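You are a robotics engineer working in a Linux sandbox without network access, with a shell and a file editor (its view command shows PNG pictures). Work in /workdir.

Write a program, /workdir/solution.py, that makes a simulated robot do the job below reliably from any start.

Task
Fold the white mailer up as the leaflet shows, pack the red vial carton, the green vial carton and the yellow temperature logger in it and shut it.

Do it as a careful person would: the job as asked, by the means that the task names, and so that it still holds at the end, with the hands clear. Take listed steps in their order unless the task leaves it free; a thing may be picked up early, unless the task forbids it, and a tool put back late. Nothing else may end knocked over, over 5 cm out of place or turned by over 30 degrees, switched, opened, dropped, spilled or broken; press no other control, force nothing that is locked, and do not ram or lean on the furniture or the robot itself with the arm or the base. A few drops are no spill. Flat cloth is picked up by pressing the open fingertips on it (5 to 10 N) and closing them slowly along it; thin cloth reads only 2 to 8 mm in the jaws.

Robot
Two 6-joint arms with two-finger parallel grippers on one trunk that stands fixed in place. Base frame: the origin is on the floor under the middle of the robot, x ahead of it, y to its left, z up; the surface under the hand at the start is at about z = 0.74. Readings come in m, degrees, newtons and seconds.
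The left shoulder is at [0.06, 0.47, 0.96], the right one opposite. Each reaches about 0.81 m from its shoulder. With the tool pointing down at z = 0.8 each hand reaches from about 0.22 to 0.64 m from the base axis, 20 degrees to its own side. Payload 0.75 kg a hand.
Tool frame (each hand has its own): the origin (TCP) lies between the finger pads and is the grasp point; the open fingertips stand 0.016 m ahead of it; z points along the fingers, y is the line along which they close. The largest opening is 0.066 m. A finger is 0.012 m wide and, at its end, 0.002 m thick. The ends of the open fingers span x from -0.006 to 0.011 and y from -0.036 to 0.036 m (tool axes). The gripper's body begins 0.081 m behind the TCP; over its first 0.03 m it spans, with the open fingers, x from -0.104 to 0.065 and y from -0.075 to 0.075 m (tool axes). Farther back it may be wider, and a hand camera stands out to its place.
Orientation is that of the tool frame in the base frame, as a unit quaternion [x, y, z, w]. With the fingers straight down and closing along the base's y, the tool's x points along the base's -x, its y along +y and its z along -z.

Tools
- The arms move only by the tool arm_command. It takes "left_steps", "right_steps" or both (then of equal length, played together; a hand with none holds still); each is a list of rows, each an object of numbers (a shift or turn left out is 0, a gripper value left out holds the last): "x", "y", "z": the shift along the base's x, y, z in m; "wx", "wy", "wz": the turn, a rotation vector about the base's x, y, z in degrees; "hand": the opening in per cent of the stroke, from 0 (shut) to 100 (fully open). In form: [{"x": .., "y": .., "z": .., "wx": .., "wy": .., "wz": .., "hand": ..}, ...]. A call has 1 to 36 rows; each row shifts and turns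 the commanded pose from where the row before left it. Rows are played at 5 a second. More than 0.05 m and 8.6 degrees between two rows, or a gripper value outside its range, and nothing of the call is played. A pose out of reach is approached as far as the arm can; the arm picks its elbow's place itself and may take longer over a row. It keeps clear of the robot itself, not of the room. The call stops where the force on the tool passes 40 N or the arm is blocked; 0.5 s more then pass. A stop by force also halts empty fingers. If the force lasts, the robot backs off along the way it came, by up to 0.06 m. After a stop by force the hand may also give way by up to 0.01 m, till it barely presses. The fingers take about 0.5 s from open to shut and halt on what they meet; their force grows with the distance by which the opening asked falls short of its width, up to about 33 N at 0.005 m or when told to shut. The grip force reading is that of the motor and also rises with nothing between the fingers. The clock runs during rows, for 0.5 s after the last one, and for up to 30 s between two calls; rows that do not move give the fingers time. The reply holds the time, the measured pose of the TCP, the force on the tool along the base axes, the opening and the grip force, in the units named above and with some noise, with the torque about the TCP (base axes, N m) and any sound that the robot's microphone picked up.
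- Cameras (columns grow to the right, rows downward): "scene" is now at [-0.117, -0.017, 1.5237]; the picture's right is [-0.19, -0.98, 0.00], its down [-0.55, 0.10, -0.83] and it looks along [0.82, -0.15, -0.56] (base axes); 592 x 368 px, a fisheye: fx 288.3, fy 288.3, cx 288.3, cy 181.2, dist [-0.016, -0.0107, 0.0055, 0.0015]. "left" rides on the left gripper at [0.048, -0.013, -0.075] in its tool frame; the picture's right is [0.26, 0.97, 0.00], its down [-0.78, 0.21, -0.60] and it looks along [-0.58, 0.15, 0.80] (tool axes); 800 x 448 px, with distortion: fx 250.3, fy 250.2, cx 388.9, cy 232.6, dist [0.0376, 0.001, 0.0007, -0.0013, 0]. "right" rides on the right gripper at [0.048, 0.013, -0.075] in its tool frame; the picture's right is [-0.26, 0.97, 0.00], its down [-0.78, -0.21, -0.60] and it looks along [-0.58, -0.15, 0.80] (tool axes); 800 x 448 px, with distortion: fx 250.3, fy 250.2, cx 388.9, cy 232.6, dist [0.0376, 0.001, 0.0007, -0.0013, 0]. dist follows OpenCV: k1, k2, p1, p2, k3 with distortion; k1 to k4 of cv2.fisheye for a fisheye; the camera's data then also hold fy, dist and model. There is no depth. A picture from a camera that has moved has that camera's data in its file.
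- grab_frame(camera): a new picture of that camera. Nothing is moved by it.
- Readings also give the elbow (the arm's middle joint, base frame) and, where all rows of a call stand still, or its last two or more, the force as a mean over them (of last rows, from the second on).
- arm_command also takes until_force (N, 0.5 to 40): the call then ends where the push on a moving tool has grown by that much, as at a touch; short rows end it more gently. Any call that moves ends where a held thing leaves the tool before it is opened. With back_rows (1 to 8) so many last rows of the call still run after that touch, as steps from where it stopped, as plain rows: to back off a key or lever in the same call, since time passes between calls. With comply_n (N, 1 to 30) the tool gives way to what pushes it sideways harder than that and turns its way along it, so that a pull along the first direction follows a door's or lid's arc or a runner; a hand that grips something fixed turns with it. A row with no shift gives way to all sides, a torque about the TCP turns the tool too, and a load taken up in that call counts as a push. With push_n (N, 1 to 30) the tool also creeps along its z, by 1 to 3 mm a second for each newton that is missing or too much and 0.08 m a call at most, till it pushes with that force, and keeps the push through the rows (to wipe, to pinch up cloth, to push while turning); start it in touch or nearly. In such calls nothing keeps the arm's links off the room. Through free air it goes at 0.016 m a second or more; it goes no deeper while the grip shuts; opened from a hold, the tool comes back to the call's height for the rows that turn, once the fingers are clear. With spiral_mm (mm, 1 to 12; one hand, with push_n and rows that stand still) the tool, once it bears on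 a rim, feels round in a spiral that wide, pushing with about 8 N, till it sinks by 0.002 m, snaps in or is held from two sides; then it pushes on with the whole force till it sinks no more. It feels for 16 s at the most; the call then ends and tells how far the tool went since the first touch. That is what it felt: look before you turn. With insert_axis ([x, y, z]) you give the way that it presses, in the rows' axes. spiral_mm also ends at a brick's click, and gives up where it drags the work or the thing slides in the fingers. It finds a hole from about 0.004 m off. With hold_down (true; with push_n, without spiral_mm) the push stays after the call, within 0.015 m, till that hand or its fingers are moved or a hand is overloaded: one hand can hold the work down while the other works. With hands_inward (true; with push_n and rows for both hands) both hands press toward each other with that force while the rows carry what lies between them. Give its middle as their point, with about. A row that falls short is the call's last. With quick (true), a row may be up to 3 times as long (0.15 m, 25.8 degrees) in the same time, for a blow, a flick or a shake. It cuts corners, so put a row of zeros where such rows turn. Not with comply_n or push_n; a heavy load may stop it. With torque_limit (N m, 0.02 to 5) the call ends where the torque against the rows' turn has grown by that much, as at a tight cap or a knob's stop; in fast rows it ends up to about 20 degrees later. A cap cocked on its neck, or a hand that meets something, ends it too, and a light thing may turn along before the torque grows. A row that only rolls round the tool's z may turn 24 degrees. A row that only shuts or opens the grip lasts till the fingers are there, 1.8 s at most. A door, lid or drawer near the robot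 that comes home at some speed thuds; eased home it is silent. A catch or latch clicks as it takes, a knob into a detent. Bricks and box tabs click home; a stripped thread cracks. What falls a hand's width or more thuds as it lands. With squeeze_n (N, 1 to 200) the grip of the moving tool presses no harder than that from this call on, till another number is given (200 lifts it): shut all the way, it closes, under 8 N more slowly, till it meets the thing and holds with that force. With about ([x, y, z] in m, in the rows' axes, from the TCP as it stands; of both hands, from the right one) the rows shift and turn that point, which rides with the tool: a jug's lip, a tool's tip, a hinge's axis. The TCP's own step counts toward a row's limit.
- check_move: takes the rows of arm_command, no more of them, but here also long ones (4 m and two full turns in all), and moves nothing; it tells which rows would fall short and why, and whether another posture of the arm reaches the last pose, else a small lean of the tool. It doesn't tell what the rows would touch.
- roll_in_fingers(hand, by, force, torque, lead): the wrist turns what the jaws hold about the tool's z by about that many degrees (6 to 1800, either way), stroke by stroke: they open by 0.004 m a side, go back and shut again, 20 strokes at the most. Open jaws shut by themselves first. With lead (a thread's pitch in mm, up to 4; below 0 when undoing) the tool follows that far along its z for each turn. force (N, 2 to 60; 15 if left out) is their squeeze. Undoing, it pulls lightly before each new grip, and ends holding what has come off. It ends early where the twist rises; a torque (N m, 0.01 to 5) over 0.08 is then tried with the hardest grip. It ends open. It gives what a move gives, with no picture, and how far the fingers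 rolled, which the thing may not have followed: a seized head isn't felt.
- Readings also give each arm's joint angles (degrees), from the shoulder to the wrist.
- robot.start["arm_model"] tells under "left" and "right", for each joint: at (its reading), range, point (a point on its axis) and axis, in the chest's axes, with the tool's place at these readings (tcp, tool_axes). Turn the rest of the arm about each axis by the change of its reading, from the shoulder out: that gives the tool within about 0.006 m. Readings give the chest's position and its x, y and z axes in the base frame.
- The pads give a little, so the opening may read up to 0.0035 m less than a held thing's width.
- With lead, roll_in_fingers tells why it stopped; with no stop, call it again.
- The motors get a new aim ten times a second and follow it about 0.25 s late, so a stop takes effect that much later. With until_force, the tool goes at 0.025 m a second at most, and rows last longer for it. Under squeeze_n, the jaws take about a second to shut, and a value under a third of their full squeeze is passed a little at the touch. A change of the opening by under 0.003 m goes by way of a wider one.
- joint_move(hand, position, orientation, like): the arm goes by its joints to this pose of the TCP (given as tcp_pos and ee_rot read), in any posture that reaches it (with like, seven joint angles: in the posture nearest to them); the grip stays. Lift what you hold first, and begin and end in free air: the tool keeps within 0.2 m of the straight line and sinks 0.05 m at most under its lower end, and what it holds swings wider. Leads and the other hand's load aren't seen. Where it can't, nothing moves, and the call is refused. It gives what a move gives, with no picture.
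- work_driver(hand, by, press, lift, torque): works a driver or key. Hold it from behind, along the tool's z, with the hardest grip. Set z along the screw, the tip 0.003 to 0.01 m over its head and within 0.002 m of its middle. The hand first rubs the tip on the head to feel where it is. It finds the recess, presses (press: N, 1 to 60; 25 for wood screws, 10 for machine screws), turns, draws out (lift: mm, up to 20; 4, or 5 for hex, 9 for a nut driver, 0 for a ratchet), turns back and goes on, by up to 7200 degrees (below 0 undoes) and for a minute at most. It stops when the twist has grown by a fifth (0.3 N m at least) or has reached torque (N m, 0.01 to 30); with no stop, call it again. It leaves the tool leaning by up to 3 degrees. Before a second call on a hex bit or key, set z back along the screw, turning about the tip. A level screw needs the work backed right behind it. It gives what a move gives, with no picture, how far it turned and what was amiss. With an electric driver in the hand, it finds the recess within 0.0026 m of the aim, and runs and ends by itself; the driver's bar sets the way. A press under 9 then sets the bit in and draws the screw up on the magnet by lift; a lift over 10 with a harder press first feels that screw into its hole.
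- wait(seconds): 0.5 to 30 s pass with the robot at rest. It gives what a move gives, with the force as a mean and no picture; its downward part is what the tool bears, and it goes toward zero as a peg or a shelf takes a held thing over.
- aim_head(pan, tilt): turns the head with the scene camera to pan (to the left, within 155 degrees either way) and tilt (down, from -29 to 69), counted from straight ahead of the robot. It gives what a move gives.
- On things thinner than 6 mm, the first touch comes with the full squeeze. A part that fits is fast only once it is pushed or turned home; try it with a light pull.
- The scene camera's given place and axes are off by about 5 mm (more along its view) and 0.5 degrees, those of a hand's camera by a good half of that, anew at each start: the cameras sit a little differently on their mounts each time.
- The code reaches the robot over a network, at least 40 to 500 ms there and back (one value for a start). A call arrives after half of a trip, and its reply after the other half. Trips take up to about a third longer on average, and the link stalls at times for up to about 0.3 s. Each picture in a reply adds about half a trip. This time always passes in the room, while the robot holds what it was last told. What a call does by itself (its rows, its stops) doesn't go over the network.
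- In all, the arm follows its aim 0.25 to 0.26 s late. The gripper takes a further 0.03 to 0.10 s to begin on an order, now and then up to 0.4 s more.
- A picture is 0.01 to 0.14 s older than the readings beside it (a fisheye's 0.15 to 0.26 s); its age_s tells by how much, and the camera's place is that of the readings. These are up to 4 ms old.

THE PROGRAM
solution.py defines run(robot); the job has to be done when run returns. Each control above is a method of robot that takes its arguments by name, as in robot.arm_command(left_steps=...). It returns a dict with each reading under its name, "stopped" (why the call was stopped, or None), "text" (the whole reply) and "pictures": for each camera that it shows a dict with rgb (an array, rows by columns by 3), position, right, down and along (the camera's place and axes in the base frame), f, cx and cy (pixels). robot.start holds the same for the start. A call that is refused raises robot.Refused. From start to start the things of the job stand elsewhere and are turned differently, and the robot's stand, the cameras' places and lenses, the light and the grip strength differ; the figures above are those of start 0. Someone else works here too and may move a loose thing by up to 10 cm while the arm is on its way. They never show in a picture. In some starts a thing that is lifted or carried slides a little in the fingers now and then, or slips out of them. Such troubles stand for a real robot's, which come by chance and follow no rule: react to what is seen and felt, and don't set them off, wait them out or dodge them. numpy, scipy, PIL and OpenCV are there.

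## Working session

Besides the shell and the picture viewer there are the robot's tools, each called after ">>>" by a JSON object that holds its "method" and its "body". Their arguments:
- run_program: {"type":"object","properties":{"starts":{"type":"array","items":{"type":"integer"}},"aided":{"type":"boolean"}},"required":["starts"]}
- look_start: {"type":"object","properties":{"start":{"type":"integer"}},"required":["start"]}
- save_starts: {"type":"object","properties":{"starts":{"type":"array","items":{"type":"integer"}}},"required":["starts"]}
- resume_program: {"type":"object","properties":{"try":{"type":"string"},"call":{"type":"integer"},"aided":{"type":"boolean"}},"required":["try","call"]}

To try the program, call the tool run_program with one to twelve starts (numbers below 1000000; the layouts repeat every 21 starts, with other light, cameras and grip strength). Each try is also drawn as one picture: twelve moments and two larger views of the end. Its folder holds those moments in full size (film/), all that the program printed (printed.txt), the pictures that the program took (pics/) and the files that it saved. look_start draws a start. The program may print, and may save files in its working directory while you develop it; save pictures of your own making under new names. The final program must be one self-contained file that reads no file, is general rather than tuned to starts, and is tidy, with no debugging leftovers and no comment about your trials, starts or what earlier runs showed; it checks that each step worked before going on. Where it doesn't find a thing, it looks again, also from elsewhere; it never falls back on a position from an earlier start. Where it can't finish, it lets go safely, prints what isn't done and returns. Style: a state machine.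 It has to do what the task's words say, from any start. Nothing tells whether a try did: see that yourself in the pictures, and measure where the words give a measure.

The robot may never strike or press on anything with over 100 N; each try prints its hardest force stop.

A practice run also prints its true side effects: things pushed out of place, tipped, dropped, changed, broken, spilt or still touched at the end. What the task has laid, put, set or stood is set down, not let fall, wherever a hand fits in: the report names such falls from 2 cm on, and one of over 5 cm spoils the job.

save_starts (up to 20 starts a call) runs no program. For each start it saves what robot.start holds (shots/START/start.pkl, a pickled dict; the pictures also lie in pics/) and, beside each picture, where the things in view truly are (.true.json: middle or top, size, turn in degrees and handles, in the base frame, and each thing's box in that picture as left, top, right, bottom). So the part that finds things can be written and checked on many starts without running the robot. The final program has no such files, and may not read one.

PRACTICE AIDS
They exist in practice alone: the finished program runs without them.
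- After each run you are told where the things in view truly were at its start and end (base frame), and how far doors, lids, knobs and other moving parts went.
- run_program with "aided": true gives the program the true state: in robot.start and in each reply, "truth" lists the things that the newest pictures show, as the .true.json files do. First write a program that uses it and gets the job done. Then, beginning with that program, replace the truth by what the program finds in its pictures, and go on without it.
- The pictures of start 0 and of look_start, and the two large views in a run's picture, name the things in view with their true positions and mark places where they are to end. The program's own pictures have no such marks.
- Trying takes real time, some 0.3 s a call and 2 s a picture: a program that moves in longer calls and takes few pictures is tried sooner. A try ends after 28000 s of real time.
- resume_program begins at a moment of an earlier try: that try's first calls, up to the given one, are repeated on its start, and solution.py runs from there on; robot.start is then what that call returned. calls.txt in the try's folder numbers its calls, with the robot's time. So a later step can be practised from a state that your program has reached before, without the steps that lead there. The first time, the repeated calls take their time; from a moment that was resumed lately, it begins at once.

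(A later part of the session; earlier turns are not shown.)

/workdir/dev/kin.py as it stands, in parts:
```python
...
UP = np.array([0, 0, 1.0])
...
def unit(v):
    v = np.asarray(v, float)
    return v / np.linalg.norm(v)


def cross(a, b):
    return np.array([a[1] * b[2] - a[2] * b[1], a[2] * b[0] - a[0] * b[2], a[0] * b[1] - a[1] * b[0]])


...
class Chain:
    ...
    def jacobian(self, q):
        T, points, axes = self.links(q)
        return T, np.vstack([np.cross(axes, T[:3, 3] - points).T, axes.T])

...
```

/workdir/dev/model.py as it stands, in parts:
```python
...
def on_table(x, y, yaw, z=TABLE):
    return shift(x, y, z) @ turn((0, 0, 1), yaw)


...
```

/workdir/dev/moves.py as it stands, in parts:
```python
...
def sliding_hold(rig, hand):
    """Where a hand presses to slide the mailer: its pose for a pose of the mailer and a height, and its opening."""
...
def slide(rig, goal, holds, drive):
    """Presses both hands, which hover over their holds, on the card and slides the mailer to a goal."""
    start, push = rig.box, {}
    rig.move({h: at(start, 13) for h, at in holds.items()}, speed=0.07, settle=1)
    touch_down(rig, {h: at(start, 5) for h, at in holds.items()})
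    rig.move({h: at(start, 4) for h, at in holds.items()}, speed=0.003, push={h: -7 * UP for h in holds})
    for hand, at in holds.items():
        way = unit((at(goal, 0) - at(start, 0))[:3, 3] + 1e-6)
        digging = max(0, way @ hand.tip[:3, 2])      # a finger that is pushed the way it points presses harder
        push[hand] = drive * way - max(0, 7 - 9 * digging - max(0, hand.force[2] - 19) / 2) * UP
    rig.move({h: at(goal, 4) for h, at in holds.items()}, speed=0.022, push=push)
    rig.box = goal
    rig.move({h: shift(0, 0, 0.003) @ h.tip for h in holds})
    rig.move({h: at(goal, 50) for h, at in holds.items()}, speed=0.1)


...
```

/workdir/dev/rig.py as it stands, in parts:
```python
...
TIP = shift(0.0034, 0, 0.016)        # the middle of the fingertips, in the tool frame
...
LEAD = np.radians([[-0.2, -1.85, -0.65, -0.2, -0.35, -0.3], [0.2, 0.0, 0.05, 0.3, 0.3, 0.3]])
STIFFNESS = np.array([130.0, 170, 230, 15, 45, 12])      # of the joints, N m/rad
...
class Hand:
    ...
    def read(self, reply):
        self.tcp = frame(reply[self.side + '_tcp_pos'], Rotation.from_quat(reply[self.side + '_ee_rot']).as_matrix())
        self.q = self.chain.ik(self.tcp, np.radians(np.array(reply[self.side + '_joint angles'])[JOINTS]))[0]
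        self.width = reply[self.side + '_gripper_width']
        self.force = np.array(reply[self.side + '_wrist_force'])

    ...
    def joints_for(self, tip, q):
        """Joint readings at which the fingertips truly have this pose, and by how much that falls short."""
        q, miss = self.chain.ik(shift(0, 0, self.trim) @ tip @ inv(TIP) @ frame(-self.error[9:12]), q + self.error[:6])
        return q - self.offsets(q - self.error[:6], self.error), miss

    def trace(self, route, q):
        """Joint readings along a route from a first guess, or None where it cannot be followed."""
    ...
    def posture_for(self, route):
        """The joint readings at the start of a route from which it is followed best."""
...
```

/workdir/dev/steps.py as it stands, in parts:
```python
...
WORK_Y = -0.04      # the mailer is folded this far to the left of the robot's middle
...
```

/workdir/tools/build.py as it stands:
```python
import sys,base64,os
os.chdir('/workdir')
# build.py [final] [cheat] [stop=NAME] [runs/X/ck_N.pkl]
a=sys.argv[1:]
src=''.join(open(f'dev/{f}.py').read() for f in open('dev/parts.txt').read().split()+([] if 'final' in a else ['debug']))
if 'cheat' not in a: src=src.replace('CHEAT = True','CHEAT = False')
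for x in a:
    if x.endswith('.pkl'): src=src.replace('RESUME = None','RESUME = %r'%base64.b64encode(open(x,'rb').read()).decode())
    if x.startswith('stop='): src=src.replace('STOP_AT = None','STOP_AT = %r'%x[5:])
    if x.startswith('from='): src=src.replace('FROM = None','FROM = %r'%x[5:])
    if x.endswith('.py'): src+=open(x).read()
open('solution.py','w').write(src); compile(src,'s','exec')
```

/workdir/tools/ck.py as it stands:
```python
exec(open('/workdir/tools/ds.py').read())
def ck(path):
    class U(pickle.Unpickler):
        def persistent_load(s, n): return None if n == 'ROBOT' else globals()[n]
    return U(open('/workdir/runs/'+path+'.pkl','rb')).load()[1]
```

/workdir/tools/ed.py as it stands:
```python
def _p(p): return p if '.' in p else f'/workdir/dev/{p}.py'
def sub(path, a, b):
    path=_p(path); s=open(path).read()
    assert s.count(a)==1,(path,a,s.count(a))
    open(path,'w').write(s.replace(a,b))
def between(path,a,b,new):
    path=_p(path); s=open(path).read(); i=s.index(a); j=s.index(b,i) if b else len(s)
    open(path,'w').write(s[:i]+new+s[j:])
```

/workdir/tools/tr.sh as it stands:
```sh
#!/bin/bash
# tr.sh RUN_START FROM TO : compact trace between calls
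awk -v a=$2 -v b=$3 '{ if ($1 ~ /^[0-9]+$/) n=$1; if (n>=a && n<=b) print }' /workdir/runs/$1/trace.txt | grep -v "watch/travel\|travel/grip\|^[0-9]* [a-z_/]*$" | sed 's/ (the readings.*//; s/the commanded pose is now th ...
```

```bash
cd /workdir; sed -i 's/speed=0.022, push=push)/speed=0.04, push=push)/' dev/moves.py; python3 tools/build.py; cat > /tmp/a.py <<'E'
exec(open('/workdir/tools/ck.py').read())
import glob,re
print(np.degrees(LEAD))
for f in sorted(glob.glob('/workdir/runs/12[45]_start*')):
    L=open(f+'/trace.txt').read().split('\n')
    for state,goalf in (('back wall',lambda r:(min(0.33, r.board - 0.288), WORK_Y, -10)),('lid back',lambda r:(0.357,WORK_Y,-6))):
        i=[k for k,l in enumerate(L) if l.startswith('== '+state)][0]
        rig=ck(f.split('/')[-1]+'/ck_'+L[i].split('@')[1].split()[0])
        goal=on_table(*goalf(rig)); out=''
        j=[k for k in range(i,i+25) if 'bring/slide' in L[k] and 'touch_down' in L[k-2] and 'bring/slide' in L[k-1]]
        if not j: continue
        l=L[j[0]]
        for hand in rig.hands.values():
            at,_=sliding_hold(rig,hand)
            q=hand.posture_for([at(rig.box,50),at(rig.box,3),at(goal,3)]); q=hand.joints_for(at(rig.box,3),q)[0]
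            T,J=hand.chain.jacobian(q); r=T[:3,:3]@TIP[:3,3]
            Jp=J[:3]+np.cross(J[3:].T,r).T
            C=Jp@np.diag(1/STIFFNESS)@Jp.T
            d=(at(goal,0)-at(rig.box,0))[:3,3]; way=unit(d)
            m=re.search(hand.side[0].upper()+r' \S+ off (\S+) F (\S+)',l)
            out+=f" | {hand.side[0]} d{1e3*np.linalg.norm(d):3.0f} dir{np.degrees(np.arctan2(way[1],way[0])):5.0f} Czz {1e3*C[2,2]:.2f} k {C[2]@way/C[2,2]:5.2f} F {m[2] if m else 'STOP':>11s}"
        print(f[-3:],state[:4],out)
E
python3 /tmp/a.py
```

```text
[[-0.2  -1.85 -0.65 -0.2  -0.35 -0.3 ]
 [ 0.2   0.    0.05  0.3   0.3   0.3 ]]
117 back  | l d 92 dir  107 Czz 2.73 k -0.57 F     8,-10,5 | r d 91 dir   87 Czz 1.29 k  0.67 F   -7,-12,13
117 lid   | l d 10 dir   13 Czz 1.73 k  0.23 F    -10,2,14 | r d 60 dir   -5 Czz 1.16 k  0.38 F   -15,-1,20
118 back  | l d 19 dir   81 Czz 2.14 k -0.50 F     5,-11,6 | r d 21 dir   67 Czz 1.54 k  0.76 F   -7,-10,12
118 lid   | l d 18 dir    3 Czz 1.68 k  0.36 F    -12,5,18 | r d 47 dir   -4 Czz 1.20 k  0.38 F   -16,-2,21
119 back  | l d105 dir    5 Czz 1.79 k  0.21 F    -16,9,21 | r d 84 dir    7 Czz 1.33 k  0.44 F   -14,-7,22
119 lid   | l d 28 dir   -4 Czz 1.55 k  0.43 F    -13,7,20 | r d 76 dir   -5 Czz 1.16 k  0.34 F   -15,-3,20
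120 back  | l d112 dir  -53 Czz 1.39 k  0.80 F    -9,10,12 | r d 81 dir  -83 Czz 1.86 k -0.58 F       5,9,5
120 lid   | l d 22 dir    5 Czz 1.64 k  0.34 F    -13,7,21 | r d 46 dir   -2 Czz 1.11 k  0.41 F   -16,-4,19
121 back  | l d 62 dir   93 Czz 2.41 k -0.56 F     6,-10,7 | r d 67 dir   71 Czz 1.21 k  0.82 F   -7,-10,13
121 lid   | l d  7 dir   24 Czz 1.75 k  0.11 F    -11,4,20 | r d 60 dir   -5 Czz 1.07 k  0.35 F   -16,-1,20
122 back  | l d 16 dir   12 Czz 1.84 k  0.18 F    -11,7,19 | r d 55 dir    8 Czz 1.42 k  0.46 F   -15,-8,21
122 lid   | l d 18 dir    9 Czz 1.63 k  0.28 F    -12,6,19 | r d 53 dir   -2 Czz 1.12 k  0.38 F   -15,-5,23
123 back  | l d 99 dir  -27 Czz 1.53 k  0.59 F   -13,10,19 | r d 48 dir  -48 Czz 1.51 k -0.33 F     -7,-3,7
123 lid   | l d 26 dir   10 Czz 1.63 k  0.26 F    -12,4,19 | r d 46 dir    2 Czz 1.06 k  0.45 F   -14,-2,21
124 back  | l d 61 dir  -44 Czz 1.81 k  0.68 F   -11,11,13 | r d 57 dir -170 Czz 1.68 k -0.49 F      10,3,5
124 lid   | l d 29 dir    5 Czz 1.55 k  0.31 F    -14,6,19 | r d 52 dir   -0 Czz 1.06 k  0.43 F   -16,-4,24
125 back  | l d115 dir   11 Czz 2.09 k  0.15 F    -15,6,20 | r d 70 dir   95 Czz 1.11 k  0.75 F     -4,-7,8
125 lid   | l d 26 dir   13 Czz 1.65 k  0.23 F    -14,6,19 | r d 44 dir    4 Czz 1.04 k  0.51 F   -17,-4,22
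126 back  | l d 10 dir -110 Czz 1.89 k  0.47 F    -4,11,12 | r d 19 dir  -26 Czz 1.56 k  0.07 F   -13,-3,20
126 lid   | l d 10 dir   -5 Czz 1.66 k  0.43 F    -10,6,19 | r d 64 dir   -8 Czz 1.09 k  0.32 F   -18,-4,25
127 back  | l d 26 dir   53 Czz 2.01 k -0.29 F     4,-10,6 | r d 25 dir   57 Czz 1.39 k  0.80 F    -7,-9,10
127 lid   | l d 36 dir   -0 Czz 1.51 k  0.37 F    -12,6,20 | r d 59 dir   -2 Czz 1.10 k  0.39 F   -14,-2,21
128 back  | l d 40 dir -148 Czz 1.89 k  0.06 F     10,-5,1 | r d 35 dir  -12 Czz 1.57 k  0.25 F   -15,-3,21
128 lid   | l d  4 dir   58 Czz 1.71 k -0.33 F      2,-6,6 | r d 60 dir   -6 Czz 1.05 k  0.33 F    -15,0,20
129 back  | l d138 dir  -43 Czz 1.40 k  0.76 F   -11,12,15 | r d 84 dir  -69 Czz 1.76 k -0.51 F       2,8,5
129 lid   | l d 20 dir    1 Czz 1.73 k  0.38 F    -13,4,18 | r d 45 dir   -4 Czz 1.12 k  0.37 F   -15,-3,22
130 back  | l d 35 dir -157 Czz 1.93 k -0.09 F     10,-1,4 | r d 28 dir   -5 Czz 1.56 k  0.34 F   -16,-6,23
130 lid   | l d  3 dir   83 Czz 1.70 k -0.57 F      6,-6,6 | r d 63 dir   -6 Czz 1.08 k  0.31 F   -15,-0,20
131 back  | l d 32 dir -150 Czz 1.89 k  0.02 F     10,-5,2 | r d 14 dir  -59 Czz 1.61 k -0.37 F       3,7,7
131 lid   | l d  6 dir    5 Czz 1.63 k  0.32 F    -10,6,18 | r d 64 dir   -7 Czz 1.07 k  0.28 F   -16,-1,22
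132 back  | l d 19 dir  -12 Czz 1.85 k  0.40 F        STOP | r d 69 dir    3 Czz 1.33 k  0.39 F        STOP
132 lid   | l d 10 dir   -9 Czz 1.72 k  0.47 F    -11,6,18 | r d 63 dir   -8 Czz 1.07 k  0.26 F   -16,-2,23
133 back  | l d 49 dir -129 Czz 1.80 k  0.26 F    -2,10,11 | r d 35 dir  -63 Czz 1.83 k -0.37 F       5,8,1
133 lid   | l d  2 dir  100 Czz 1.71 k -0.69 F      9,-7,6 | r d 56 dir   -8 Czz 1.17 k  0.32 F   -15,-0,19
134 back  | l d 84 dir  -65 Czz 1.60 k  0.75 F    -9,13,15 | r d 70 dir -118 Czz 2.01 k -0.66 F       7,8,6
134 lid   | l d 22 dir    9 Czz 1.63 k  0.27 F    -12,2,18 | r d 49 dir   -1 Czz 1.16 k  0.44 F   -15,-2,21
135 back  | l d 23 dir -155 Czz 1.99 k -0.05 F     12,-6,2 | r d 17 dir  -20 Czz 1.57 k  0.15 F   -15,-3,20
135 lid   | l d 11 dir   -4 Czz 1.70 k  0.43 F    -12,5,19 | r d 48 dir   -8 Czz 1.09 k  0.29 F   -15,-1,20
136 back  | l d 31 dir   44 Czz 1.95 k -0.21 F      2,-7,7 | r d 42 dir   31 Czz 1.37 k  0.71 F   -12,-9,18
136 lid   | l d 25 dir   17 Czz 1.62 k  0.17 F    -13,2,19 | r d 58 dir    3 Czz 1.11 k  0.46 F   -16,-4,19
137 back  | l d 43 dir  -43 Czz 1.71 k  0.67 F   -11,13,18 | r d 53 dir  -33 Czz 1.55 k -0.08 F   -15,-5,20
137 lid   | l d 16 dir    0 Czz 1.69 k  0.38 F    -13,9,20 | r d 63 dir   -6 Czz 1.10 k  0.35 F   -19,-6,28
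138 back  | l d 92 dir  107 Czz 2.73 k -0.57 F     8,-12,3 | r d 91 dir   87 Czz 1.29 k  0.66 F   -8,-10,14
138 lid   | l d 11 dir   16 Czz 1.72 k  0.20 F    -12,6,18 | r d 51 dir   -4 Czz 1.15 k  0.40 F   -18,-5,23
139 back  | l d 16 dir   85 Czz 2.13 k -0.52 F     3,-10,7 | r d 18 dir   67 Czz 1.53 k  0.76 F   -9,-11,13
139 lid   | l d 14 dir  -12 Czz 1.69 k  0.51 F    -13,8,19 | r d 58 dir   -9 Czz 1.20 k  0.31 F   -14,-2,21
148 back  | l d 27 dir   55 Czz 2.01 k -0.31 F      3,-9,6 | r d 25 dir   59 Czz 1.40 k  0.80 F   -9,-10,15
148 lid   | l d 24 dir    6 Czz 1.57 k  0.31 F    -13,5,19 | r d 61 dir   -2 Czz 1.10 k  0.39 F   -15,-4,22
```

```bash
cd /workdir; ls old; ls runs | tail -8; grep -n "def slide" -A60 dev/moves.py
```

```text
calib.py
debug.py
dev106
dev83
dev84
dev96
dev97
dev_082
dev_107
dev_125
e1.py
e2.py
e3.py
e4.py
e5.py
final107.py
final_a.py
job.py
job0.py
job_081.py
kin.py
lib0.py
model.py
rig.py
solution102.py
solution_089.py
view.py
129_start155
129_start156
129_start157
129_start158
129_start159
129_start160
130_start132
131_start132
82:def slide(rig, goal, holds, drive):
83-    """Presses both hands, which hover over their holds, on the card and slides the mailer to a goal."""
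84-    start, push = rig.box, {}
85-    rig.move({h: at(start, 13) for h, at in holds.items()}, speed=0.07, settle=1)
86-    touch_down(rig, {h: at(start, 5) for h, at in holds.items()})
87-    rig.move({h: at(start, 4) for h, at in holds.items()}, speed=0.003, push={h: -7 * UP for h in holds})
88-    for hand, at in holds.items():
89-        way = unit((at(goal, 0) - at(start, 0))[:3, 3] + 1e-6)
90-        digging = max(0, way @ hand.tip[:3, 2])      # a finger that is pushed the way it points presses harder
91-        push[hand] = drive * way - max(0, 7 - 9 * digging - max(0, hand.force[2] - 19) / 2) * UP
92-    rig.move({h: at(goal, 4) for h, at in holds.items()}, speed=0.04, push=push)
93-    rig.box = goal
94-    rig.move({h: shift(0, 0, 0.003) @ h.tip for h in holds})
95-    rig.move({h: at(goal, 50) for h, at in holds.items()}, speed=0.1)
96-
97-
98-# ---------------------------------------------------------------- lifting a flat flap
99-
100-class Rub:
101-    """One pad rubbing up the edge of a flat flap, which friction takes along."""
102-
103-    def __init__(self, rig, hand, u, v, length):
104-        self.rig, self.hand, self.length = rig, hand, length
105-        self.hinge, self.out = mm(u, hand.sign * v, 0.6), np.array([0, hand.sign, 0.0])
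106-
107-    def ray(self, degrees):
108-        return np.cos(np.radians(degrees)) * self.out + np.sin(np.radians(degrees)) * UP
109-
110-    def at(self, degrees, beyond):
111-        p = self.hinge + (self.length + beyond) / 1000 * self.ray(degrees)
112-        return self.rig.box @ pose(p, -0.15 * self.out - UP, UP - self.out, (-1, 0, 0), STROKE)
113-
114-    def load(self, degrees, lift):
115-        return self.rig.box[:3, :3] @ (lift * min(1, degrees / 10) * self.ray(degrees + 90) - 7 * self.ray(degrees))
116-
117-    def come(self):
118-        self.rig.travel(self.hand, [shift(0, 0, 0.09) @ self.at(0, 20), self.at(0, 0), self.at(50, 0)], STROKE)
119-
120-    def stroke(self, steps):
121-        rig, hand = self.rig, self.hand
122-        rig.move({hand: shift(0, 0, 0.01) @ self.at(0, 7)}, settle=1)
123-        touch_down(rig, {hand: self.at(0, 7)})
124-        rig.follow(hand, steps)
125-        rig.move({hand: self.at(25, 15)}, speed=0.07)
126-
127-
128-def rub_ear(rig, wall, hand):
129-    """Lifts an ear of the front or back wall off the table, far enough for a finger to get under it."""
130-    rub, down = Rub(rig, hand, FACING[wall] * 84, 90, 49), -1.5 * UP
131-    at, load = rub.at, lambda degrees: rub.load(degrees, 1.5)
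132-    rub.come()
133-    for _ in range(2):
134-        rub.stroke([(at(0, 2), down), (at(0, -2), down), (at(0, -2), load(0) / 2 + down), (at(0, -2), load(0)),
135-                    (at(22, -3.5), load(22)), (at(45, -5), load(45)),
136-                    (at(55, -10), load(45) / 2), (at(55, -10), 0 * UP)])
137-    rig.move({hand: shift(0, 0, 0.09) @ at(0, 20)})
138-
139-
140-def rub_side(rig, hand):
141-    """Lifts a side flap off the table, turning it about its innermost crease."""
142-    rub, down = Rub(rig, hand, 0, 93.2, 131), -2 * UP
```

```bash
cd /workdir; sed -n 1,82p dev/moves.py; grep -n "def bring" -A62 dev/steps.py
```

```text
# ---------------------------------------------------------------- holding and sliding the mailer
# Lengths that pass through mm(), and those in the tables of keys, are millimetres in the mailer's frame.

def lower(rig, hand, p, along, closing, width, z):
    """Brings both fingertips down over a point of the card, to a height. Returns their pose for any height."""
    at = lambda z: rig.box @ pose(mm(*p, z), along, closing, UP)
    rig.travel(hand, [at(40) @ shift(0, 0, -0.05), at(40), at(5)], width)
    rig.move({hand: [at(40), at(z)]}, speed=0.08, settle=1)
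    return at


def touch_down(rig, tips):
    """Lowers fingertips (hand -> pose) till they touch, and trims the hands so that they just do at these poses."""
    going = list(tips)
    for depth in (-0.0035, 0, 0.003, 0.006):
        rig.move({hand: shift(0, 0, -depth) @ tips[hand] for hand in going}, speed=0.025)
        going = [hand for hand in going if (hand.tip - hand.aimed)[2, 3] < 0.0025 and hand.force[2] < 13]
        if not going:
            break
    for hand, tip in tips.items():
        hand.trim = np.clip(hand.trim + (hand.tip - tip)[2, 3] - 0.001, -0.008, 0.008)


def bear_down(rig, hand, tip, force):
    """Presses on the card, with the reading (which includes the joints' friction) well under the robot's limit."""
    rig.move({hand: tip}, speed=0.007)
    for _ in range(2):
        more = np.clip((24 - np.linalg.norm(hand.force)) / 1.2, -8, force + hand.push[2])
        if abs(more) > 1:
            rig.follow(hand, [(tip, hand.push - share * more * UP) for share in (0.5, 1)])


def hold(rig, hand, p, along, closing=None, width=0.03, force=10):
    """Holds the card down at a point with both fingertips."""
    at = lower(rig, hand, p, along, cross(along, UP) if closing is None else closing, width, 13)
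    touch_down(rig, {hand: at(5.5)})
    bear_down(rig, hand, at(5), force)


def let_go(rig, hand, away):
    """Stops pressing and draws the hand off."""
    rig.move({hand: hand.aimed})
    lifted = shift(0, 0, 0.008) @ hand.aimed
    rig.move({hand: [lifted, frame(rig.box[:3, :3] @ away) @ lifted]}, speed=0.1)


def stand_inside(rig, hand, v, width):
    """Holds the floor down, with the backs of the fingers as stops for the front and back walls."""
    at = lower(rig, hand, (0, hand.sign * v), (0, -hand.sign * 0.25, -1), (1, 0, 0), 0.04, 20)
    if width > 0.043:
        rig.grip({hand: width})      # while off the floor, which the fingertips would drag along
    rig.move({hand: at(10)}, speed=0.025)
    bear_down(rig, hand, at(5), 13)


def leave_inside(rig, hand):
    rig.move({hand: shift(0, 0, 0.002) @ hand.aimed})
    if hand.opening > 0.033:
        rig.grip({hand: 0.03})
    let_go(rig, hand, mm(0, hand.sign * 25, 110))


def on_ridge(rig, box, s, z):
    """Both fingers laid across the top of a side wall; in front of the lid's wing, if that has come down."""
    u = -22 if rig.angles['lid'] < 10 else -38
    return box @ pose(mm(u, s * 76, z + 65), (0, -s * 0.92, -0.39), (1, 0, 0), -UP)


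def sliding_hold(rig, hand):
    """Where a hand presses to slide the mailer: its pose for a pose of the mailer and a height, and its opening."""
    if hand.side in rig.locked:
        return lambda box, z: on_ridge(rig, box, hand.sign, z), 0.025
    spot = mm(-25, hand.sign * 146)
    spot[0] += np.clip(0.27 - apply(rig.box, np.r_[spot, 0])[0], 0, 0.04)      # the gripper keeps off the robot's base
    if rig.angles['back'] < 30:
        spot = apply(inv(rig.box), (max(rig.box[0, 3], 0.27), rig.box[1, 3] + 0.085 * hand.sign, TABLE))[:2]
    return lambda box, z: pose(apply(box, np.r_[spot, z / 1000]), (-0.1, -0.7 * hand.sign, -1), (0, 1, 0)), 0


def slide(rig, goal, holds, drive):
84:def bring(rig, x, y, yaw, slack=1.0):
85-    """Slides the mailer to where the next step suits the arms."""
86-    goal = on_table(x, y, yaw)
87-    for tries in range(5):
88-        if gap(rig.box, goal)[0] < 0.012 * slack and gap(rig.box, goal)[1] < 4 * slack + max(0, tries - 1):
89-            return
90-        release(rig)
91-        holds = {}
92-        for hand in rig.hands.values():
93-            holds[hand], opening = sliding_hold(rig, hand)
94-            rig.travel(hand, [holds[hand](rig.box, 50), holds[hand](rig.box, 3), holds[hand](goal, 3)], opening)
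95-        confirm(rig, rig.left, rig.right)
96-        slide(rig, goal, holds, 2.5 + 1.5 * min(tries, 2))
97-        inspect(rig)
98-        slack = max(slack, 1)
99-    raise Trouble('the mailer does not slide to its place')
100-
101-
102-def in_the_way(points, margin=0):
103-    """Whether any of these points lies where the hands come low while they fold."""
104-    x, y = np.abs(points[:, :2] - (0.392, WORK_Y)).T - margin
105-    return (((x < 0.16) & (y < 0.325)) | ((x < 0.09) & (y < 0.39))).any()
106-
107-
108-def way_in(box, hand, item, v):
109-    """The way by which a hand brings a thing into the mailer, to v beside the middle of its floor."""
110-    u, z = (-6, 6) if item.place else (5, 14)      # round the logger, the fingers' thick parts keep off the cartons
111-    places = (10, hand.sign * 200, 42), (-15, hand.sign * 165, 82), (-15, v, 82), (u, v, 82), (u, v, z)
112-    return [box @ frame(mm(*place)) for place in places]
113-
114-
115-def room_to_pack(rig):
116-    """Whether the mailer stands so that the hands keep clear of the robot's base on their ways into it."""
117-    return has_room([grip_on(place, item, 0, *LEANS[0]) for hand, item in product(rig.hands.values(), rig.items)
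118-                     for place in way_in(rig.box, hand, item, item.place)], 0.056)
119-
120-
121-def set_aside(rig, hand, item, box):
122-    """Takes a thing to the nearest spot that is out of the way and from which it can be packed into such a mailer."""
123-    others = cKDTree(np.vstack([other.points() for other in rig.items if other is not item]))
124-    spots = [on_table(x, WORK_Y + hand.sign * y, yaw) for x in np.arange(0.26, 0.58, 0.015)
125-             for y in np.arange(0.35, 0.47, 0.015) for yaw in (0, 90)]
126-    for spot in sorted(spots, key=lambda spot: gap(spot, item.pose)[0]):
127-        points, way = item.points(spot), [shift(0, 0, 0.04) @ spot, spot]
128-        same = gap(spot, item.pose)[0] < 0.02 and abs(spot[:3, 0] @ item.pose[:3, 0]) > 0.95
129-        free = not in_the_way(points, 0.008) and points[:, 1].max() < 0.39 and others.query(points)[0].min() > 0.026
130-        if (free and not same and route_of(rig, hand, item, spot, way_in(box, hand, item, item.place))
131-                and route_of(rig, hand, item, item.pose, way)):
132-            carry(rig, hand, item, way)
133-            return inspect(rig)
134-    raise Trouble(f'the {item.name} cannot be set aside')
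135-
136-
137-def hand_for(rig, item):
138-    return rig.left if item.pose[1, 3] > rig.box[1, 3] else rig.right
139-
140-
141-def clear_table(rig):
142-    """Sets aside what lies in the way."""
143-    for item in rig.items:
144-        make_ready(rig, item)
145-    for item in rig.items:
146-        if in_the_way(item.points()):
```

```bash
cd /workdir; cat dev/rig.py | sed -n 1,260p; cat t/stopclear.py; cat tools/tq.sh
```

```text
# ---------------------------------------------------------------- the arms

TIP = shift(0.0034, 0, 0.016)        # the middle of the fingertips, in the tool frame
STROKE = 0.066
PARKED = np.radians([15, 0, 95])      # the first three joints of an arm that is out of the way
# How far a joint's command has to lead it, going down and going up in angle.
LEAD = np.radians([[-0.2, -1.85, -0.65, -0.2, -0.35, -0.3], [0.2, 0.0, 0.05, 0.3, 0.3, 0.3]])
STIFFNESS = np.array([130.0, 170, 230, 15, 45, 12])      # of the joints, N m/rad
# Errors of one arm: joint offsets, the camera's turn on its mount, the shift of the hand, sag of two joints.
ERROR_SIGMA = np.r_[np.radians([1, 1.5, 1.5, 2, 2, 2]), np.radians([0.3] * 3), [0.0015] * 3, np.radians([1.5] * 2)]


FINGER_BALLS = np.array([(3, 1, 11, 6), (2, 5, -5, 11), (1, 9, -22, 16), (-1, 13, -45, 22), (-2, 14, -66, 26)]) / 1000
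PALM_BALLS = np.array([(-8, y, -94, 30) for y in (-56, -28, 0, 28, 56)] + [(48, 0, -90, 36), (-80, 0, -120, 42)]
                      + [(0, 0, z, 42) for z in (-130, -170, -210)]) / 1000
DECK = np.array([(-0.3, -0.6, 0.78), (0.165, 0.6, 0.92)])      # the robot's own base, as a box
# Boxes that the arms keep out of: the base, the bench on the left and the wall on the right.
SOLIDS = np.array([DECK, [(0.26, 0.435, 0.5), (1, 1, 0.905)], [(-1, -1, 0), (1, -0.61, 2)]])


def room_for(centres, radii):
    """How far balls stay from the solids."""
    nearest = np.clip(centres[:, None], SOLIDS[:, 0], SOLIDS[:, 1])
    return (np.linalg.norm(centres[:, None] - nearest, axis=2).min(1) - radii).min()


def gripper_balls(tcp, width):
    finger = FINGER_BALLS + (0, width / 2, 0, 0)
    balls = np.vstack([finger, finger * (1, -1, 1, 1), PALM_BALLS])
    return apply(tcp, balls[:, :3]), balls[:, 3]


def aim(p, along, closing):
    """Fingertip pose: at p, the fingers pointing along a direction and closing along (about) another."""
    z = unit(along)
    y = unit(np.asarray(closing, float) - z * np.dot(closing, z))
    return frame(p, np.array([cross(y, z), y, z]).T)


def pose(p, along, closing, camera=(-1, 0, 0.3), span=0.0):
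    """Fingertip pose with the camera on the side nearest to a direction.

    With span (the jaws' opening), p is the end of one pad and the other lies that far along closing."""
    T = aim(p, along, closing) @ shift(0, span / 2, 0)
    return T if T[:3, 0] @ camera > 0 else T @ turn(UP, 180)


def percent(width):
    return float(np.clip(100 * width / STROKE, 0, 100))


class Hand:
    """One arm: its readings, its command, and how its true pose differs from the read one."""

    def __init__(self, side, start):
        self.side = side
        self.sign = 1 if side == 'left' else -1
        self.chain = Chain(start['arm_model'][side], frame(start['chest position'], np.array(start['chest axes']).T))
        self.error = np.zeros(len(ERROR_SIGMA))
        self.trim = 0.0       # by how much the hand was felt to be lower than the errors tell, about where it is now
        self.read(start)
        self.mount = inv(self.tcp) @ View(start['pictures'][side]).reported
        self.mount_read = self.mount
        self.opening = self.width
        self.bumps = []       # joint readings at which the arm has met something on a way
        self.stopped()

    def read(self, reply):
        self.tcp = frame(reply[self.side + '_tcp_pos'], Rotation.from_quat(reply[self.side + '_ee_rot']).as_matrix())
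        self.q = self.chain.ik(self.tcp, np.radians(np.array(reply[self.side + '_joint angles'])[JOINTS]))[0]
        self.width = reply[self.side + '_gripper_width']
        self.force = np.array(reply[self.side + '_wrist_force'])

    def offsets(self, q, error):
        _, points, axes = self.chain.links(q)
        lever = lambda j, k: cross(points[k] - points[j], (0, 0, -1)) @ axes[j]
        sag = [0, error[12] * (lever(1, 2) + 2 * lever(1, 5) - 1.2), error[13] * (3 * lever(2, 5) - 0.8), 0, 0, 0]
        return error[:6] + sag

    def true_tcp(self, q, error=None):
        error = self.error if error is None else error
        return shift(0, 0, -self.trim) @ self.chain.fk(q + self.offsets(q, error)) @ frame(error[9:12])

    def camera(self, q, error=None):
        error = self.error if error is None else error
        turned = rotm(error[6:9])
        tip = TIP[:3, 3]
        return self.true_tcp(q, error) @ frame(tip - turned @ tip, turned) @ self.mount

    @property
    def tip(self):
        """True pose of the fingertips."""
        return self.true_tcp(self.q) @ TIP

    @property
    def aimed(self):
        """Where the fingertips were last told to be."""
        return self.true_tcp(self.goal) @ TIP

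    def balls(self, q):
        """Centres and radii of balls that fill the gripper and the forearm."""
        T, joints, _ = self.chain.links(q + self.error[:6])
        centres, radii = gripper_balls(T, self.width)
        return np.vstack([centres, np.linspace(joints[2], joints[4], 8)]), np.r_[radii, [0.04] * 8]

    def joints_for(self, tip, q):
        """Joint readings at which the fingertips truly have this pose, and by how much that falls short."""
        q, miss = self.chain.ik(shift(0, 0, self.trim) @ tip @ inv(TIP) @ frame(-self.error[9:12]), q + self.error[:6])
        return q - self.offsets(q - self.error[:6], self.error), miss

    def trace(self, route, q):
        """Joint readings along a route from a first guess, or None where it cannot be followed."""
        out = [self.joints_for(route[0], q)[0]]
        for a, b in zip(route[:1] + route, route):
            d, angle = gap(a, b)
            for t in np.linspace(0, 1, int(max(d / 0.025, angle / 8)) + 2)[1:]:
                q, miss = self.joints_for(blend(a, b, t), out[-1])
                if miss > 0.002:
                    return None
                out.append(q)
        return np.array(out)

    def postures(self, tip):
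        """The joint readings, one set for each way the wrist can lie, that give a fingertip pose."""
        for wrist in ((0, 70, 90), (0, -50, -90), (100, 50, 0), (-100, 50, 0), (0, 70, -90), (0, -50, 90)):
            q, miss = self.joints_for(tip, np.radians(np.r_[30, 30, 100, wrist]))
            if miss < 0.002:
                other = q * (1, 1, 1, 1, -1, 1) - np.pi * np.sign(q) * (0, 0, 0, 1, 0, 1)
                return [q, self.joints_for(tip, other)[0]]
        return []

    def can_follow(self, route):
        return any(self.trace(route, q) is not None for q in self.postures(route[0]))

    def posture_for(self, route):
        """The joint readings at the start of a route from which it is followed best."""
        best, least = None, np.inf
        for q in self.postures(route[0]):
            path = self.trace(route, q)
            if path is not None:
                room = np.minimum(path - self.chain.limits[:, 0], self.chain.limits[:, 1] - path).min()
                room = min(room, np.abs(path[:, 4]).min() - 0.1)      # a straight wrist cannot steer
                cost = 10 * max(0, 0.3 - room) + 0.3 * np.abs(path[0] - self.q).sum() + 0.2 * np.abs(path[:, 3]).max()
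                if cost < least:
                    best, least = path[0], cost
        if best is None:
            raise Trouble(f'the {self.side} hand cannot reach its work')
        return best

    def row_to(self, goal, lead):
        """The row (tool pose and opening) that commands these joint readings, with this lead over the friction."""
        T, J = self.chain.jacobian(goal)
        load = J.T @ np.r_[self.push, cross(T[:3, :3] @ TIP[:3, 3], self.push)]
        self.goal, self.lead = goal, lead
        return {'pose': self.chain.fk(goal + lead + load / STIFFNESS)}

    def row_along(self, goal):
        return self.row_to(goal, np.clip(self.lead + 10 * (goal - self.goal), *LEAD))

    def stopped(self):
        self.command, self.goal, self.lead, self.push = self.tcp, self.q, np.zeros(6), np.zeros(3)


def split_long_rows(rows):
    """Cuts rows (hand -> list) that are longer than the robot takes into equal parts; gives each its pose."""
    out, last = {hand: [] for hand in rows}, {hand: hand.command for hand in rows}
    for both in zip(*rows.values()):
        goals = {hand: row.get('pose', last[hand]) for hand, row in zip(rows, both)}
        parts = 1 + int(max((gap(last[hand], goals[hand]) / np.array([0.049, 8.5])).max() for hand in rows))
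        for hand, row in zip(rows, both):
            out[hand] += [dict(row, pose=blend(last[hand], goals[hand], (i + 1) / parts)) for i in range(parts)]
        last = goals
    return out


def as_steps(start, rows):
    """Rows in the robot's own form: each a shift and a turn from the one before."""
    steps = []
    for before, row in zip([start] + [row['pose'] for row in rows], rows):
        change = np.r_[(row['pose'] - before)[:3, 3], np.degrees(rotv(row['pose'] @ inv(before)))]
        steps.append(dict(zip(('x', 'y', 'z', 'wx', 'wy', 'wz'), change.tolist())))
        if 'hand' in row:
            steps[-1]['hand'] = row['hand']
    return steps


class Rig:
    """Both arms and the cameras, and what is known of the things on the table."""

    def __init__(self, robot):
        self.robot = robot
        self.reply = robot.start
        self.hands = {side: Hand(side, robot.start) for side in SIDES}
        self.left, self.right = self.hands['left'], self.hands['right']
        self.heard = ''
        self.random = np.random.default_rng(0)
        self.head = np.eye(4)         # from the scene camera's reported pose to its true one
        self.box = None               # the mailer's pose
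        self.angles = dict.fromkeys(CREASES, 0.0)
        self.board = None             # x of the foot of the leaflet
        self.items = [Item('red vial carton', (64, 32, 32), -40, 0, 15, 0.36),
                      Item('green vial carton', (64, 32, 32), 40, 135, 30, 0.25),
                      Item('yellow temperature logger', (60, 36, 18), 0, 54, 20, 0.55)]
        self.locked = []              # the sides whose tabs are in the floor
        self.holder = None            # the hand that stands inside the mailer
        self.load = None              # the hand that carries a thing, the thing, where it was gripped, how high it goes

    def take(self, reply):
        self.reply = reply
        self.heard += ''.join(re.findall(r'heard: (.*)', reply['text']))
        for hand in self.hands.values():
            hand.read(reply)
        return reply

    def command(self, hand, T, q):
        """Goes to a tool pose by the joints; afterwards the commanded pose is known exactly."""
        self.take(self.robot.joint_move(hand=hand.side, position=T[:3, 3].tolist(),
                                        orientation=Rotation.from_matrix(T[:3, :3]).as_quat().tolist(),
                                        like=np.degrees(np.insert(q, 2, 0)).tolist()))
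        hand.command = T

    def resume(self, hand, T):
        """Takes up a commanded pose again after a stop, which has left it at about the measured one."""
        try:
            self.command(hand, T, hand.q)
        except self.robot.Refused:
            hand.command = hand.tcp

    def jump(self, hand, q, halvings=3):
        """Goes straight by the joints to these readings, in halves where the tool would swing wide."""
        path = np.array([hand.chain.fk(p)[:3, 3] for p in np.linspace(hand.q, q, 9)])
        swing = np.linalg.norm(path - np.linspace(path[0], path[-1], 9), axis=1).max()
        whole = not halvings or (swing < 0.12 and path[:, 2].min() > min(path[0, 2], path[-1, 2]) - 0.025)
        if whole:
            try:
                self.command(hand, hand.chain.fk(q), q)
            except self.robot.Refused as refusal:
                if not halvings:
                    raise Trouble(f'the {hand.side} arm cannot go there ({refusal})')
                whole = False
        if not whole:
            middles = [hand.q + t * (q - hand.q) for t in (0.5, 0.4, 0.6, 0.3, 0.7)]
            self.jump(hand, max(middles, key=lambda p: min(abs(p[4]), 0.25)), halvings - 1)
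            return self.jump(hand, q, halvings - 1)
        if self.reply['stopped'] or np.abs(q - hand.q).max() > 0.5 or gap(hand.tcp, hand.command)[0] > 0.06:
            hand.stopped()
            hand.bumps = hand.bumps[-1:] + [hand.q]
            raise Trouble(f'the {hand.side} arm did not arrive')
        hand.goal, hand.lead, hand.push = hand.q, q - hand.q, np.zeros(3)

    def other(self, hand):
        return self.right if hand is self.left else self.left

    def obstacles(self, but=None):
        """Points on everything that stands on the table, but for one thing."""
        board = lattice(self.board, np.arange(-0.33, 0.22, 0.03), np.arange(0, 0.3, 0.03))
        return np.vstack([apply(self.box @ folded(name, self.angles), GRIDS[name]) for name in PANELS]
                         + [item.points() for item in self.items if item.pose is not None and item is not but]
def clear_table(rig): raise Stop
#!/bin/bash
/workdir/tools/tr.sh $1 $2 $3 300 | grep -v "${4:-XXXX}" | sed 's/ \(Ltop\|Rtop\|Linner\|Rinner\)[:=][-+0-9]*//g; s/ \[\(red\|green\|yellow\)[^]]*\]//g' | cut -c1-170
```

```bash
cd /workdir; python3 - <<'E'
exec(open('/workdir/tools/ed.py').read())
sub('moves',"""        push[hand] = drive * way - max(0, 7 - 9 * digging - max(0, hand.force[2] - 19) / 2) * UP
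""","""        reaching = max(0, way[0])                    # and so does an arm that reaches out
        push[hand] = drive * way - max(0, 7 - 9 * digging - 6 * reaching - max(0, hand.force[2] - 19) / 2) * UP
""")
E
python3 tools/build.py runs/125_start132/ck_19.pkl t/stopclear.py
```

```text
(no output)
```

>>> {"method": "resume_program", "body": {"try": "125_start132", "call": 19, "aided": true}}

```text
start 132: the program ran to its end; ended at 76 s after 48 calls; force stops 0; side effects: none; picture: runs/132_start132/film.png
truly, at the start (base frame, m): white mailer middle [0.28, -0.041, 0.741], turned -117.0 degrees; red vial carton middle [0.276, 0.232, 0.756], turned -112.0 degrees; white mailer inside top [0.284, -0.043, 0.743], turned -117.0 degrees; green vial carton middle [0.493, 0.25, 0.756], turned -73.0 degrees; yellow temperature logger middle [0.226, -0.434, 0.749], turned -82.0 degrees; white mailer left inner wall middle [0.367, 0.132, 0.741], turned to 0.0 degrees (shut 90.0, open 0.0); white mailer left wall top middle [0.352, 0.102, 0.741], turned to 0.0 degrees (shut 90.0, open 0.0); white mailer left outer wall middle [0.336, 0.071, 0.741], turned to -0.0 degrees (shut 90.0, open 0.0); white mailer left front ear middle [0.256, 0.098, 0.741], turned to -0.0 degrees (shut 90.0, open 0.0); white mailer right lid wing middle [0.384, -0.211, 0.741], turned to 0.0 degrees (shut 90.0, open 0.0); white mailer left back ear middle [0.406, 0.023, 0.741], turned to 0.0 degrees (shut 90.0, open 0.0); white mailer right back ear middle [0.304, -0.18, 0.741], turned to 0.0 degrees (shut 90.0, open 0.0); white mailer front wall middle [0.204, -0.003, 0.741], turned to 0.0 degrees (shut 90.0, open 0.0); white mailer lid middle [0.431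, -0.117, 0.741], turned to -0.0 degrees (shut 90.0, open 0.0); white mailer tuck flap middle [0.503, -0.153, 0.741], turned to -0.0 degrees (shut 90.0, open 0.0); white mailer back wall middle [0.357, -0.08, 0.741], turned to -0.0 degrees (shut 90.0, open 0.0)
truly, at the end (base frame, m): white mailer middle [0.326, -0.04, 0.742], turned -100.0 degrees; red vial carton middle [0.276, 0.232, 0.756], turned -112.0 degrees; white mailer inside top [0.329, -0.041, 0.743], turned -100.0 degrees; green vial carton middle [0.493, 0.25, 0.756], turned -73.0 degrees; yellow temperature logger middle [0.226, -0.434, 0.749], turned -82.0 degrees; white mailer right inner wall middle [0.292, -0.232, 0.742], turned to -0.0 degrees (shut 90.0, open 0.0); white mailer left inner wall middle [0.359, 0.151, 0.742], turned to -0.0 degrees (shut 90.0, open 0.0); white mailer right wall top middle [0.298, -0.198, 0.742], turned to -0.0 degrees (shut 90.0, open 0.0); white mailer left wall top middle [0.353, 0.117, 0.742], turned to -0.0 degrees (shut 90.0, open 0.0); white mailer right outer wall middle [0.304, -0.164, 0.742], turned to 0.0 degrees (shut 90.0, open 0.0); white mailer left outer wall middle [0.347, 0.083, 0.742], turned to 0.0 degrees (shut 90.0, open 0.0); white mailer right back ear middle [0.389, -0.167, 0.742], turned to 0.0 degrees (shut 90.0, open 0.0); white mailer left front ear middle [0.262, 0.086, 0.742], turned to 0.1 degrees (shut 90.0, open 0.0); white mailer right lid wing middle [0.474, -0.173, 0.742], turned to 0.0 degrees (shut 90.0, open 0.0); white mailer right front ear middle [0.223, -0.138, 0.742], turned to 0.0 degrees (shut 90.0, open 0.0); white mailer left back ear middle [0.428, 0.057, 0.742], turned to 0.1 degrees (shut 90.0, open 0.0)
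truly, parts that move: white mailer left inner wall turns from 90 (shut) to 0 (open) degrees: 0 at the start, 0 to 0 on the way, -0 at the end; white mailer left wall top turns from 90 (shut) to 0 (open) degrees: 0 at the start, 0 to 0 on the way, -0 at the end; white mailer left outer wall turns from 90 (shut) to 0 (open) degrees: -0 at the start, -0 to 0.1 on the way, 0 at the end; white mailer left front ear turns from 90 (shut) to 0 (open) degrees: -0 at the start, -0 to 0.1 on the way, 0.1 at the end; white mailer right lid wing turns from 90 (shut) to 0 (open) degrees: 0 at the start, 0 to 0 on the way, 0 at the end; white mailer left back ear turns from 90 (shut) to 0 (open) degrees: 0 at the start, 0 to 0.1 on the way, 0.1 at the end; white mailer right back ear turns from 90 (shut) to 0 (open) degrees: 0 at the start, 0 to 0 on the way, 0 at the end; white mailer front wall turns from 90 (shut) to 0 (open) degrees: 0 at the start, 0 to 0.2 on the way, 0.2 at the end
END back wall 67 Linner=-0 Ltop=-0 Louter=0 Lfe=0 Rwing=0 Lbe=0 Rbe=0 front=0 lid=0 tuck=-0 back=-0 Router=0 Rinner=-0 Lwing=0 Rfe=0 Rtop=-0 cpu 2
```

```bash
cd /workdir; tools/tq.sh 132_start132 19 300 "watch\|travel\|touch_down"
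```

```text
  #0 q0.92 box 286,-40,-27 moved 0,-0,0  ERR 5,4,-0.5 
27 bring/slide L -40,76,11 off -1,1,-2 F -5,9,6 w0.3 R 40,-76,12 off 1,-1,-1 F -4,-6,5 w0.0
28 slide/settle L -39,74,13 off 0,-1,-0 F -2,3,-4 w0.3 R 39,-75,12 off 0,1,-1 F -6,-4,6 w0.0
33 bring/slide L -38,74,6 off 1,-2,2 F 4,-6,2 w0.3 R 42,-73,6 off 3,2,2 F 5,7,3 w0.0
34 bring/slide L -16,83,6 off 5,2,2 F -8,8,7 w0.3 R 101,-38,7 off 3,3,3 F -11,-4,10 w0.0 [white 321,-43,1,-106,0]
35 bring/slide L -34,77,6 off -1,1,-3 F 2,-4,-6 w0.3 R 43,-74,7 off 1,-1,-3 F -2,0,-7 w0.0
36 bring/slide L -43,77,44 off -4,2,-6 F 4,-5,-8 w0.3 R 38,-76,46 off -1,-1,-4 F 6,4,-7 w0.0
  #1 q0.97 box 327,-43,-17 moved -2,-3,-7  ERR 5,2,-0.5 
  #2 q0.93 box 328,-42,-17 moved 0,1,-0  ERR 6,2,-0.6 
51 bring/slide L -27,82,11 off -2,1,-2 F -7,8,6 w0.1 R 25,-82,12 off 0,-1,-1 F -6,-5,6 w0.1
52 slide/settle L -23,83,12 off 1,1,-1 F -2,1,-4 w0.1 R 24,-81,12 off -1,1,-1 F -6,-6,4 w0.1
57 bring/slide L -21,84,6 off 3,2,2 F 8,-8,3 w0.1 R 24,-80,6 off -1,1,2 F 9,9,3 w0.1
58 bring/slide L -32,82,6 off -0,2,2 F 8,-4,7 w0.1 R 42,-72,7 off 7,3,3 F -7,-3,8 w0.1 [white 326,-42,1,-100,0]
59 bring/slide L -26,84,5 off -2,1,-3 F 0,-2,-5 w0.1 R 33,-80,7 off 1,-1,-3 F 1,1,-6 w0.1
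60 bring/slide L -25,82,44 off -1,0,-6 F 8,-9,-6 w0.1 R 23,-82,47 off -1,-0,-3 F 7,5,-7 w0.1 [white 326,-40,2,-100,0]
  #3 q0.97 box 331,-41,-10 moved 1,-0,-0  ERR 5,1,-0.4 
```

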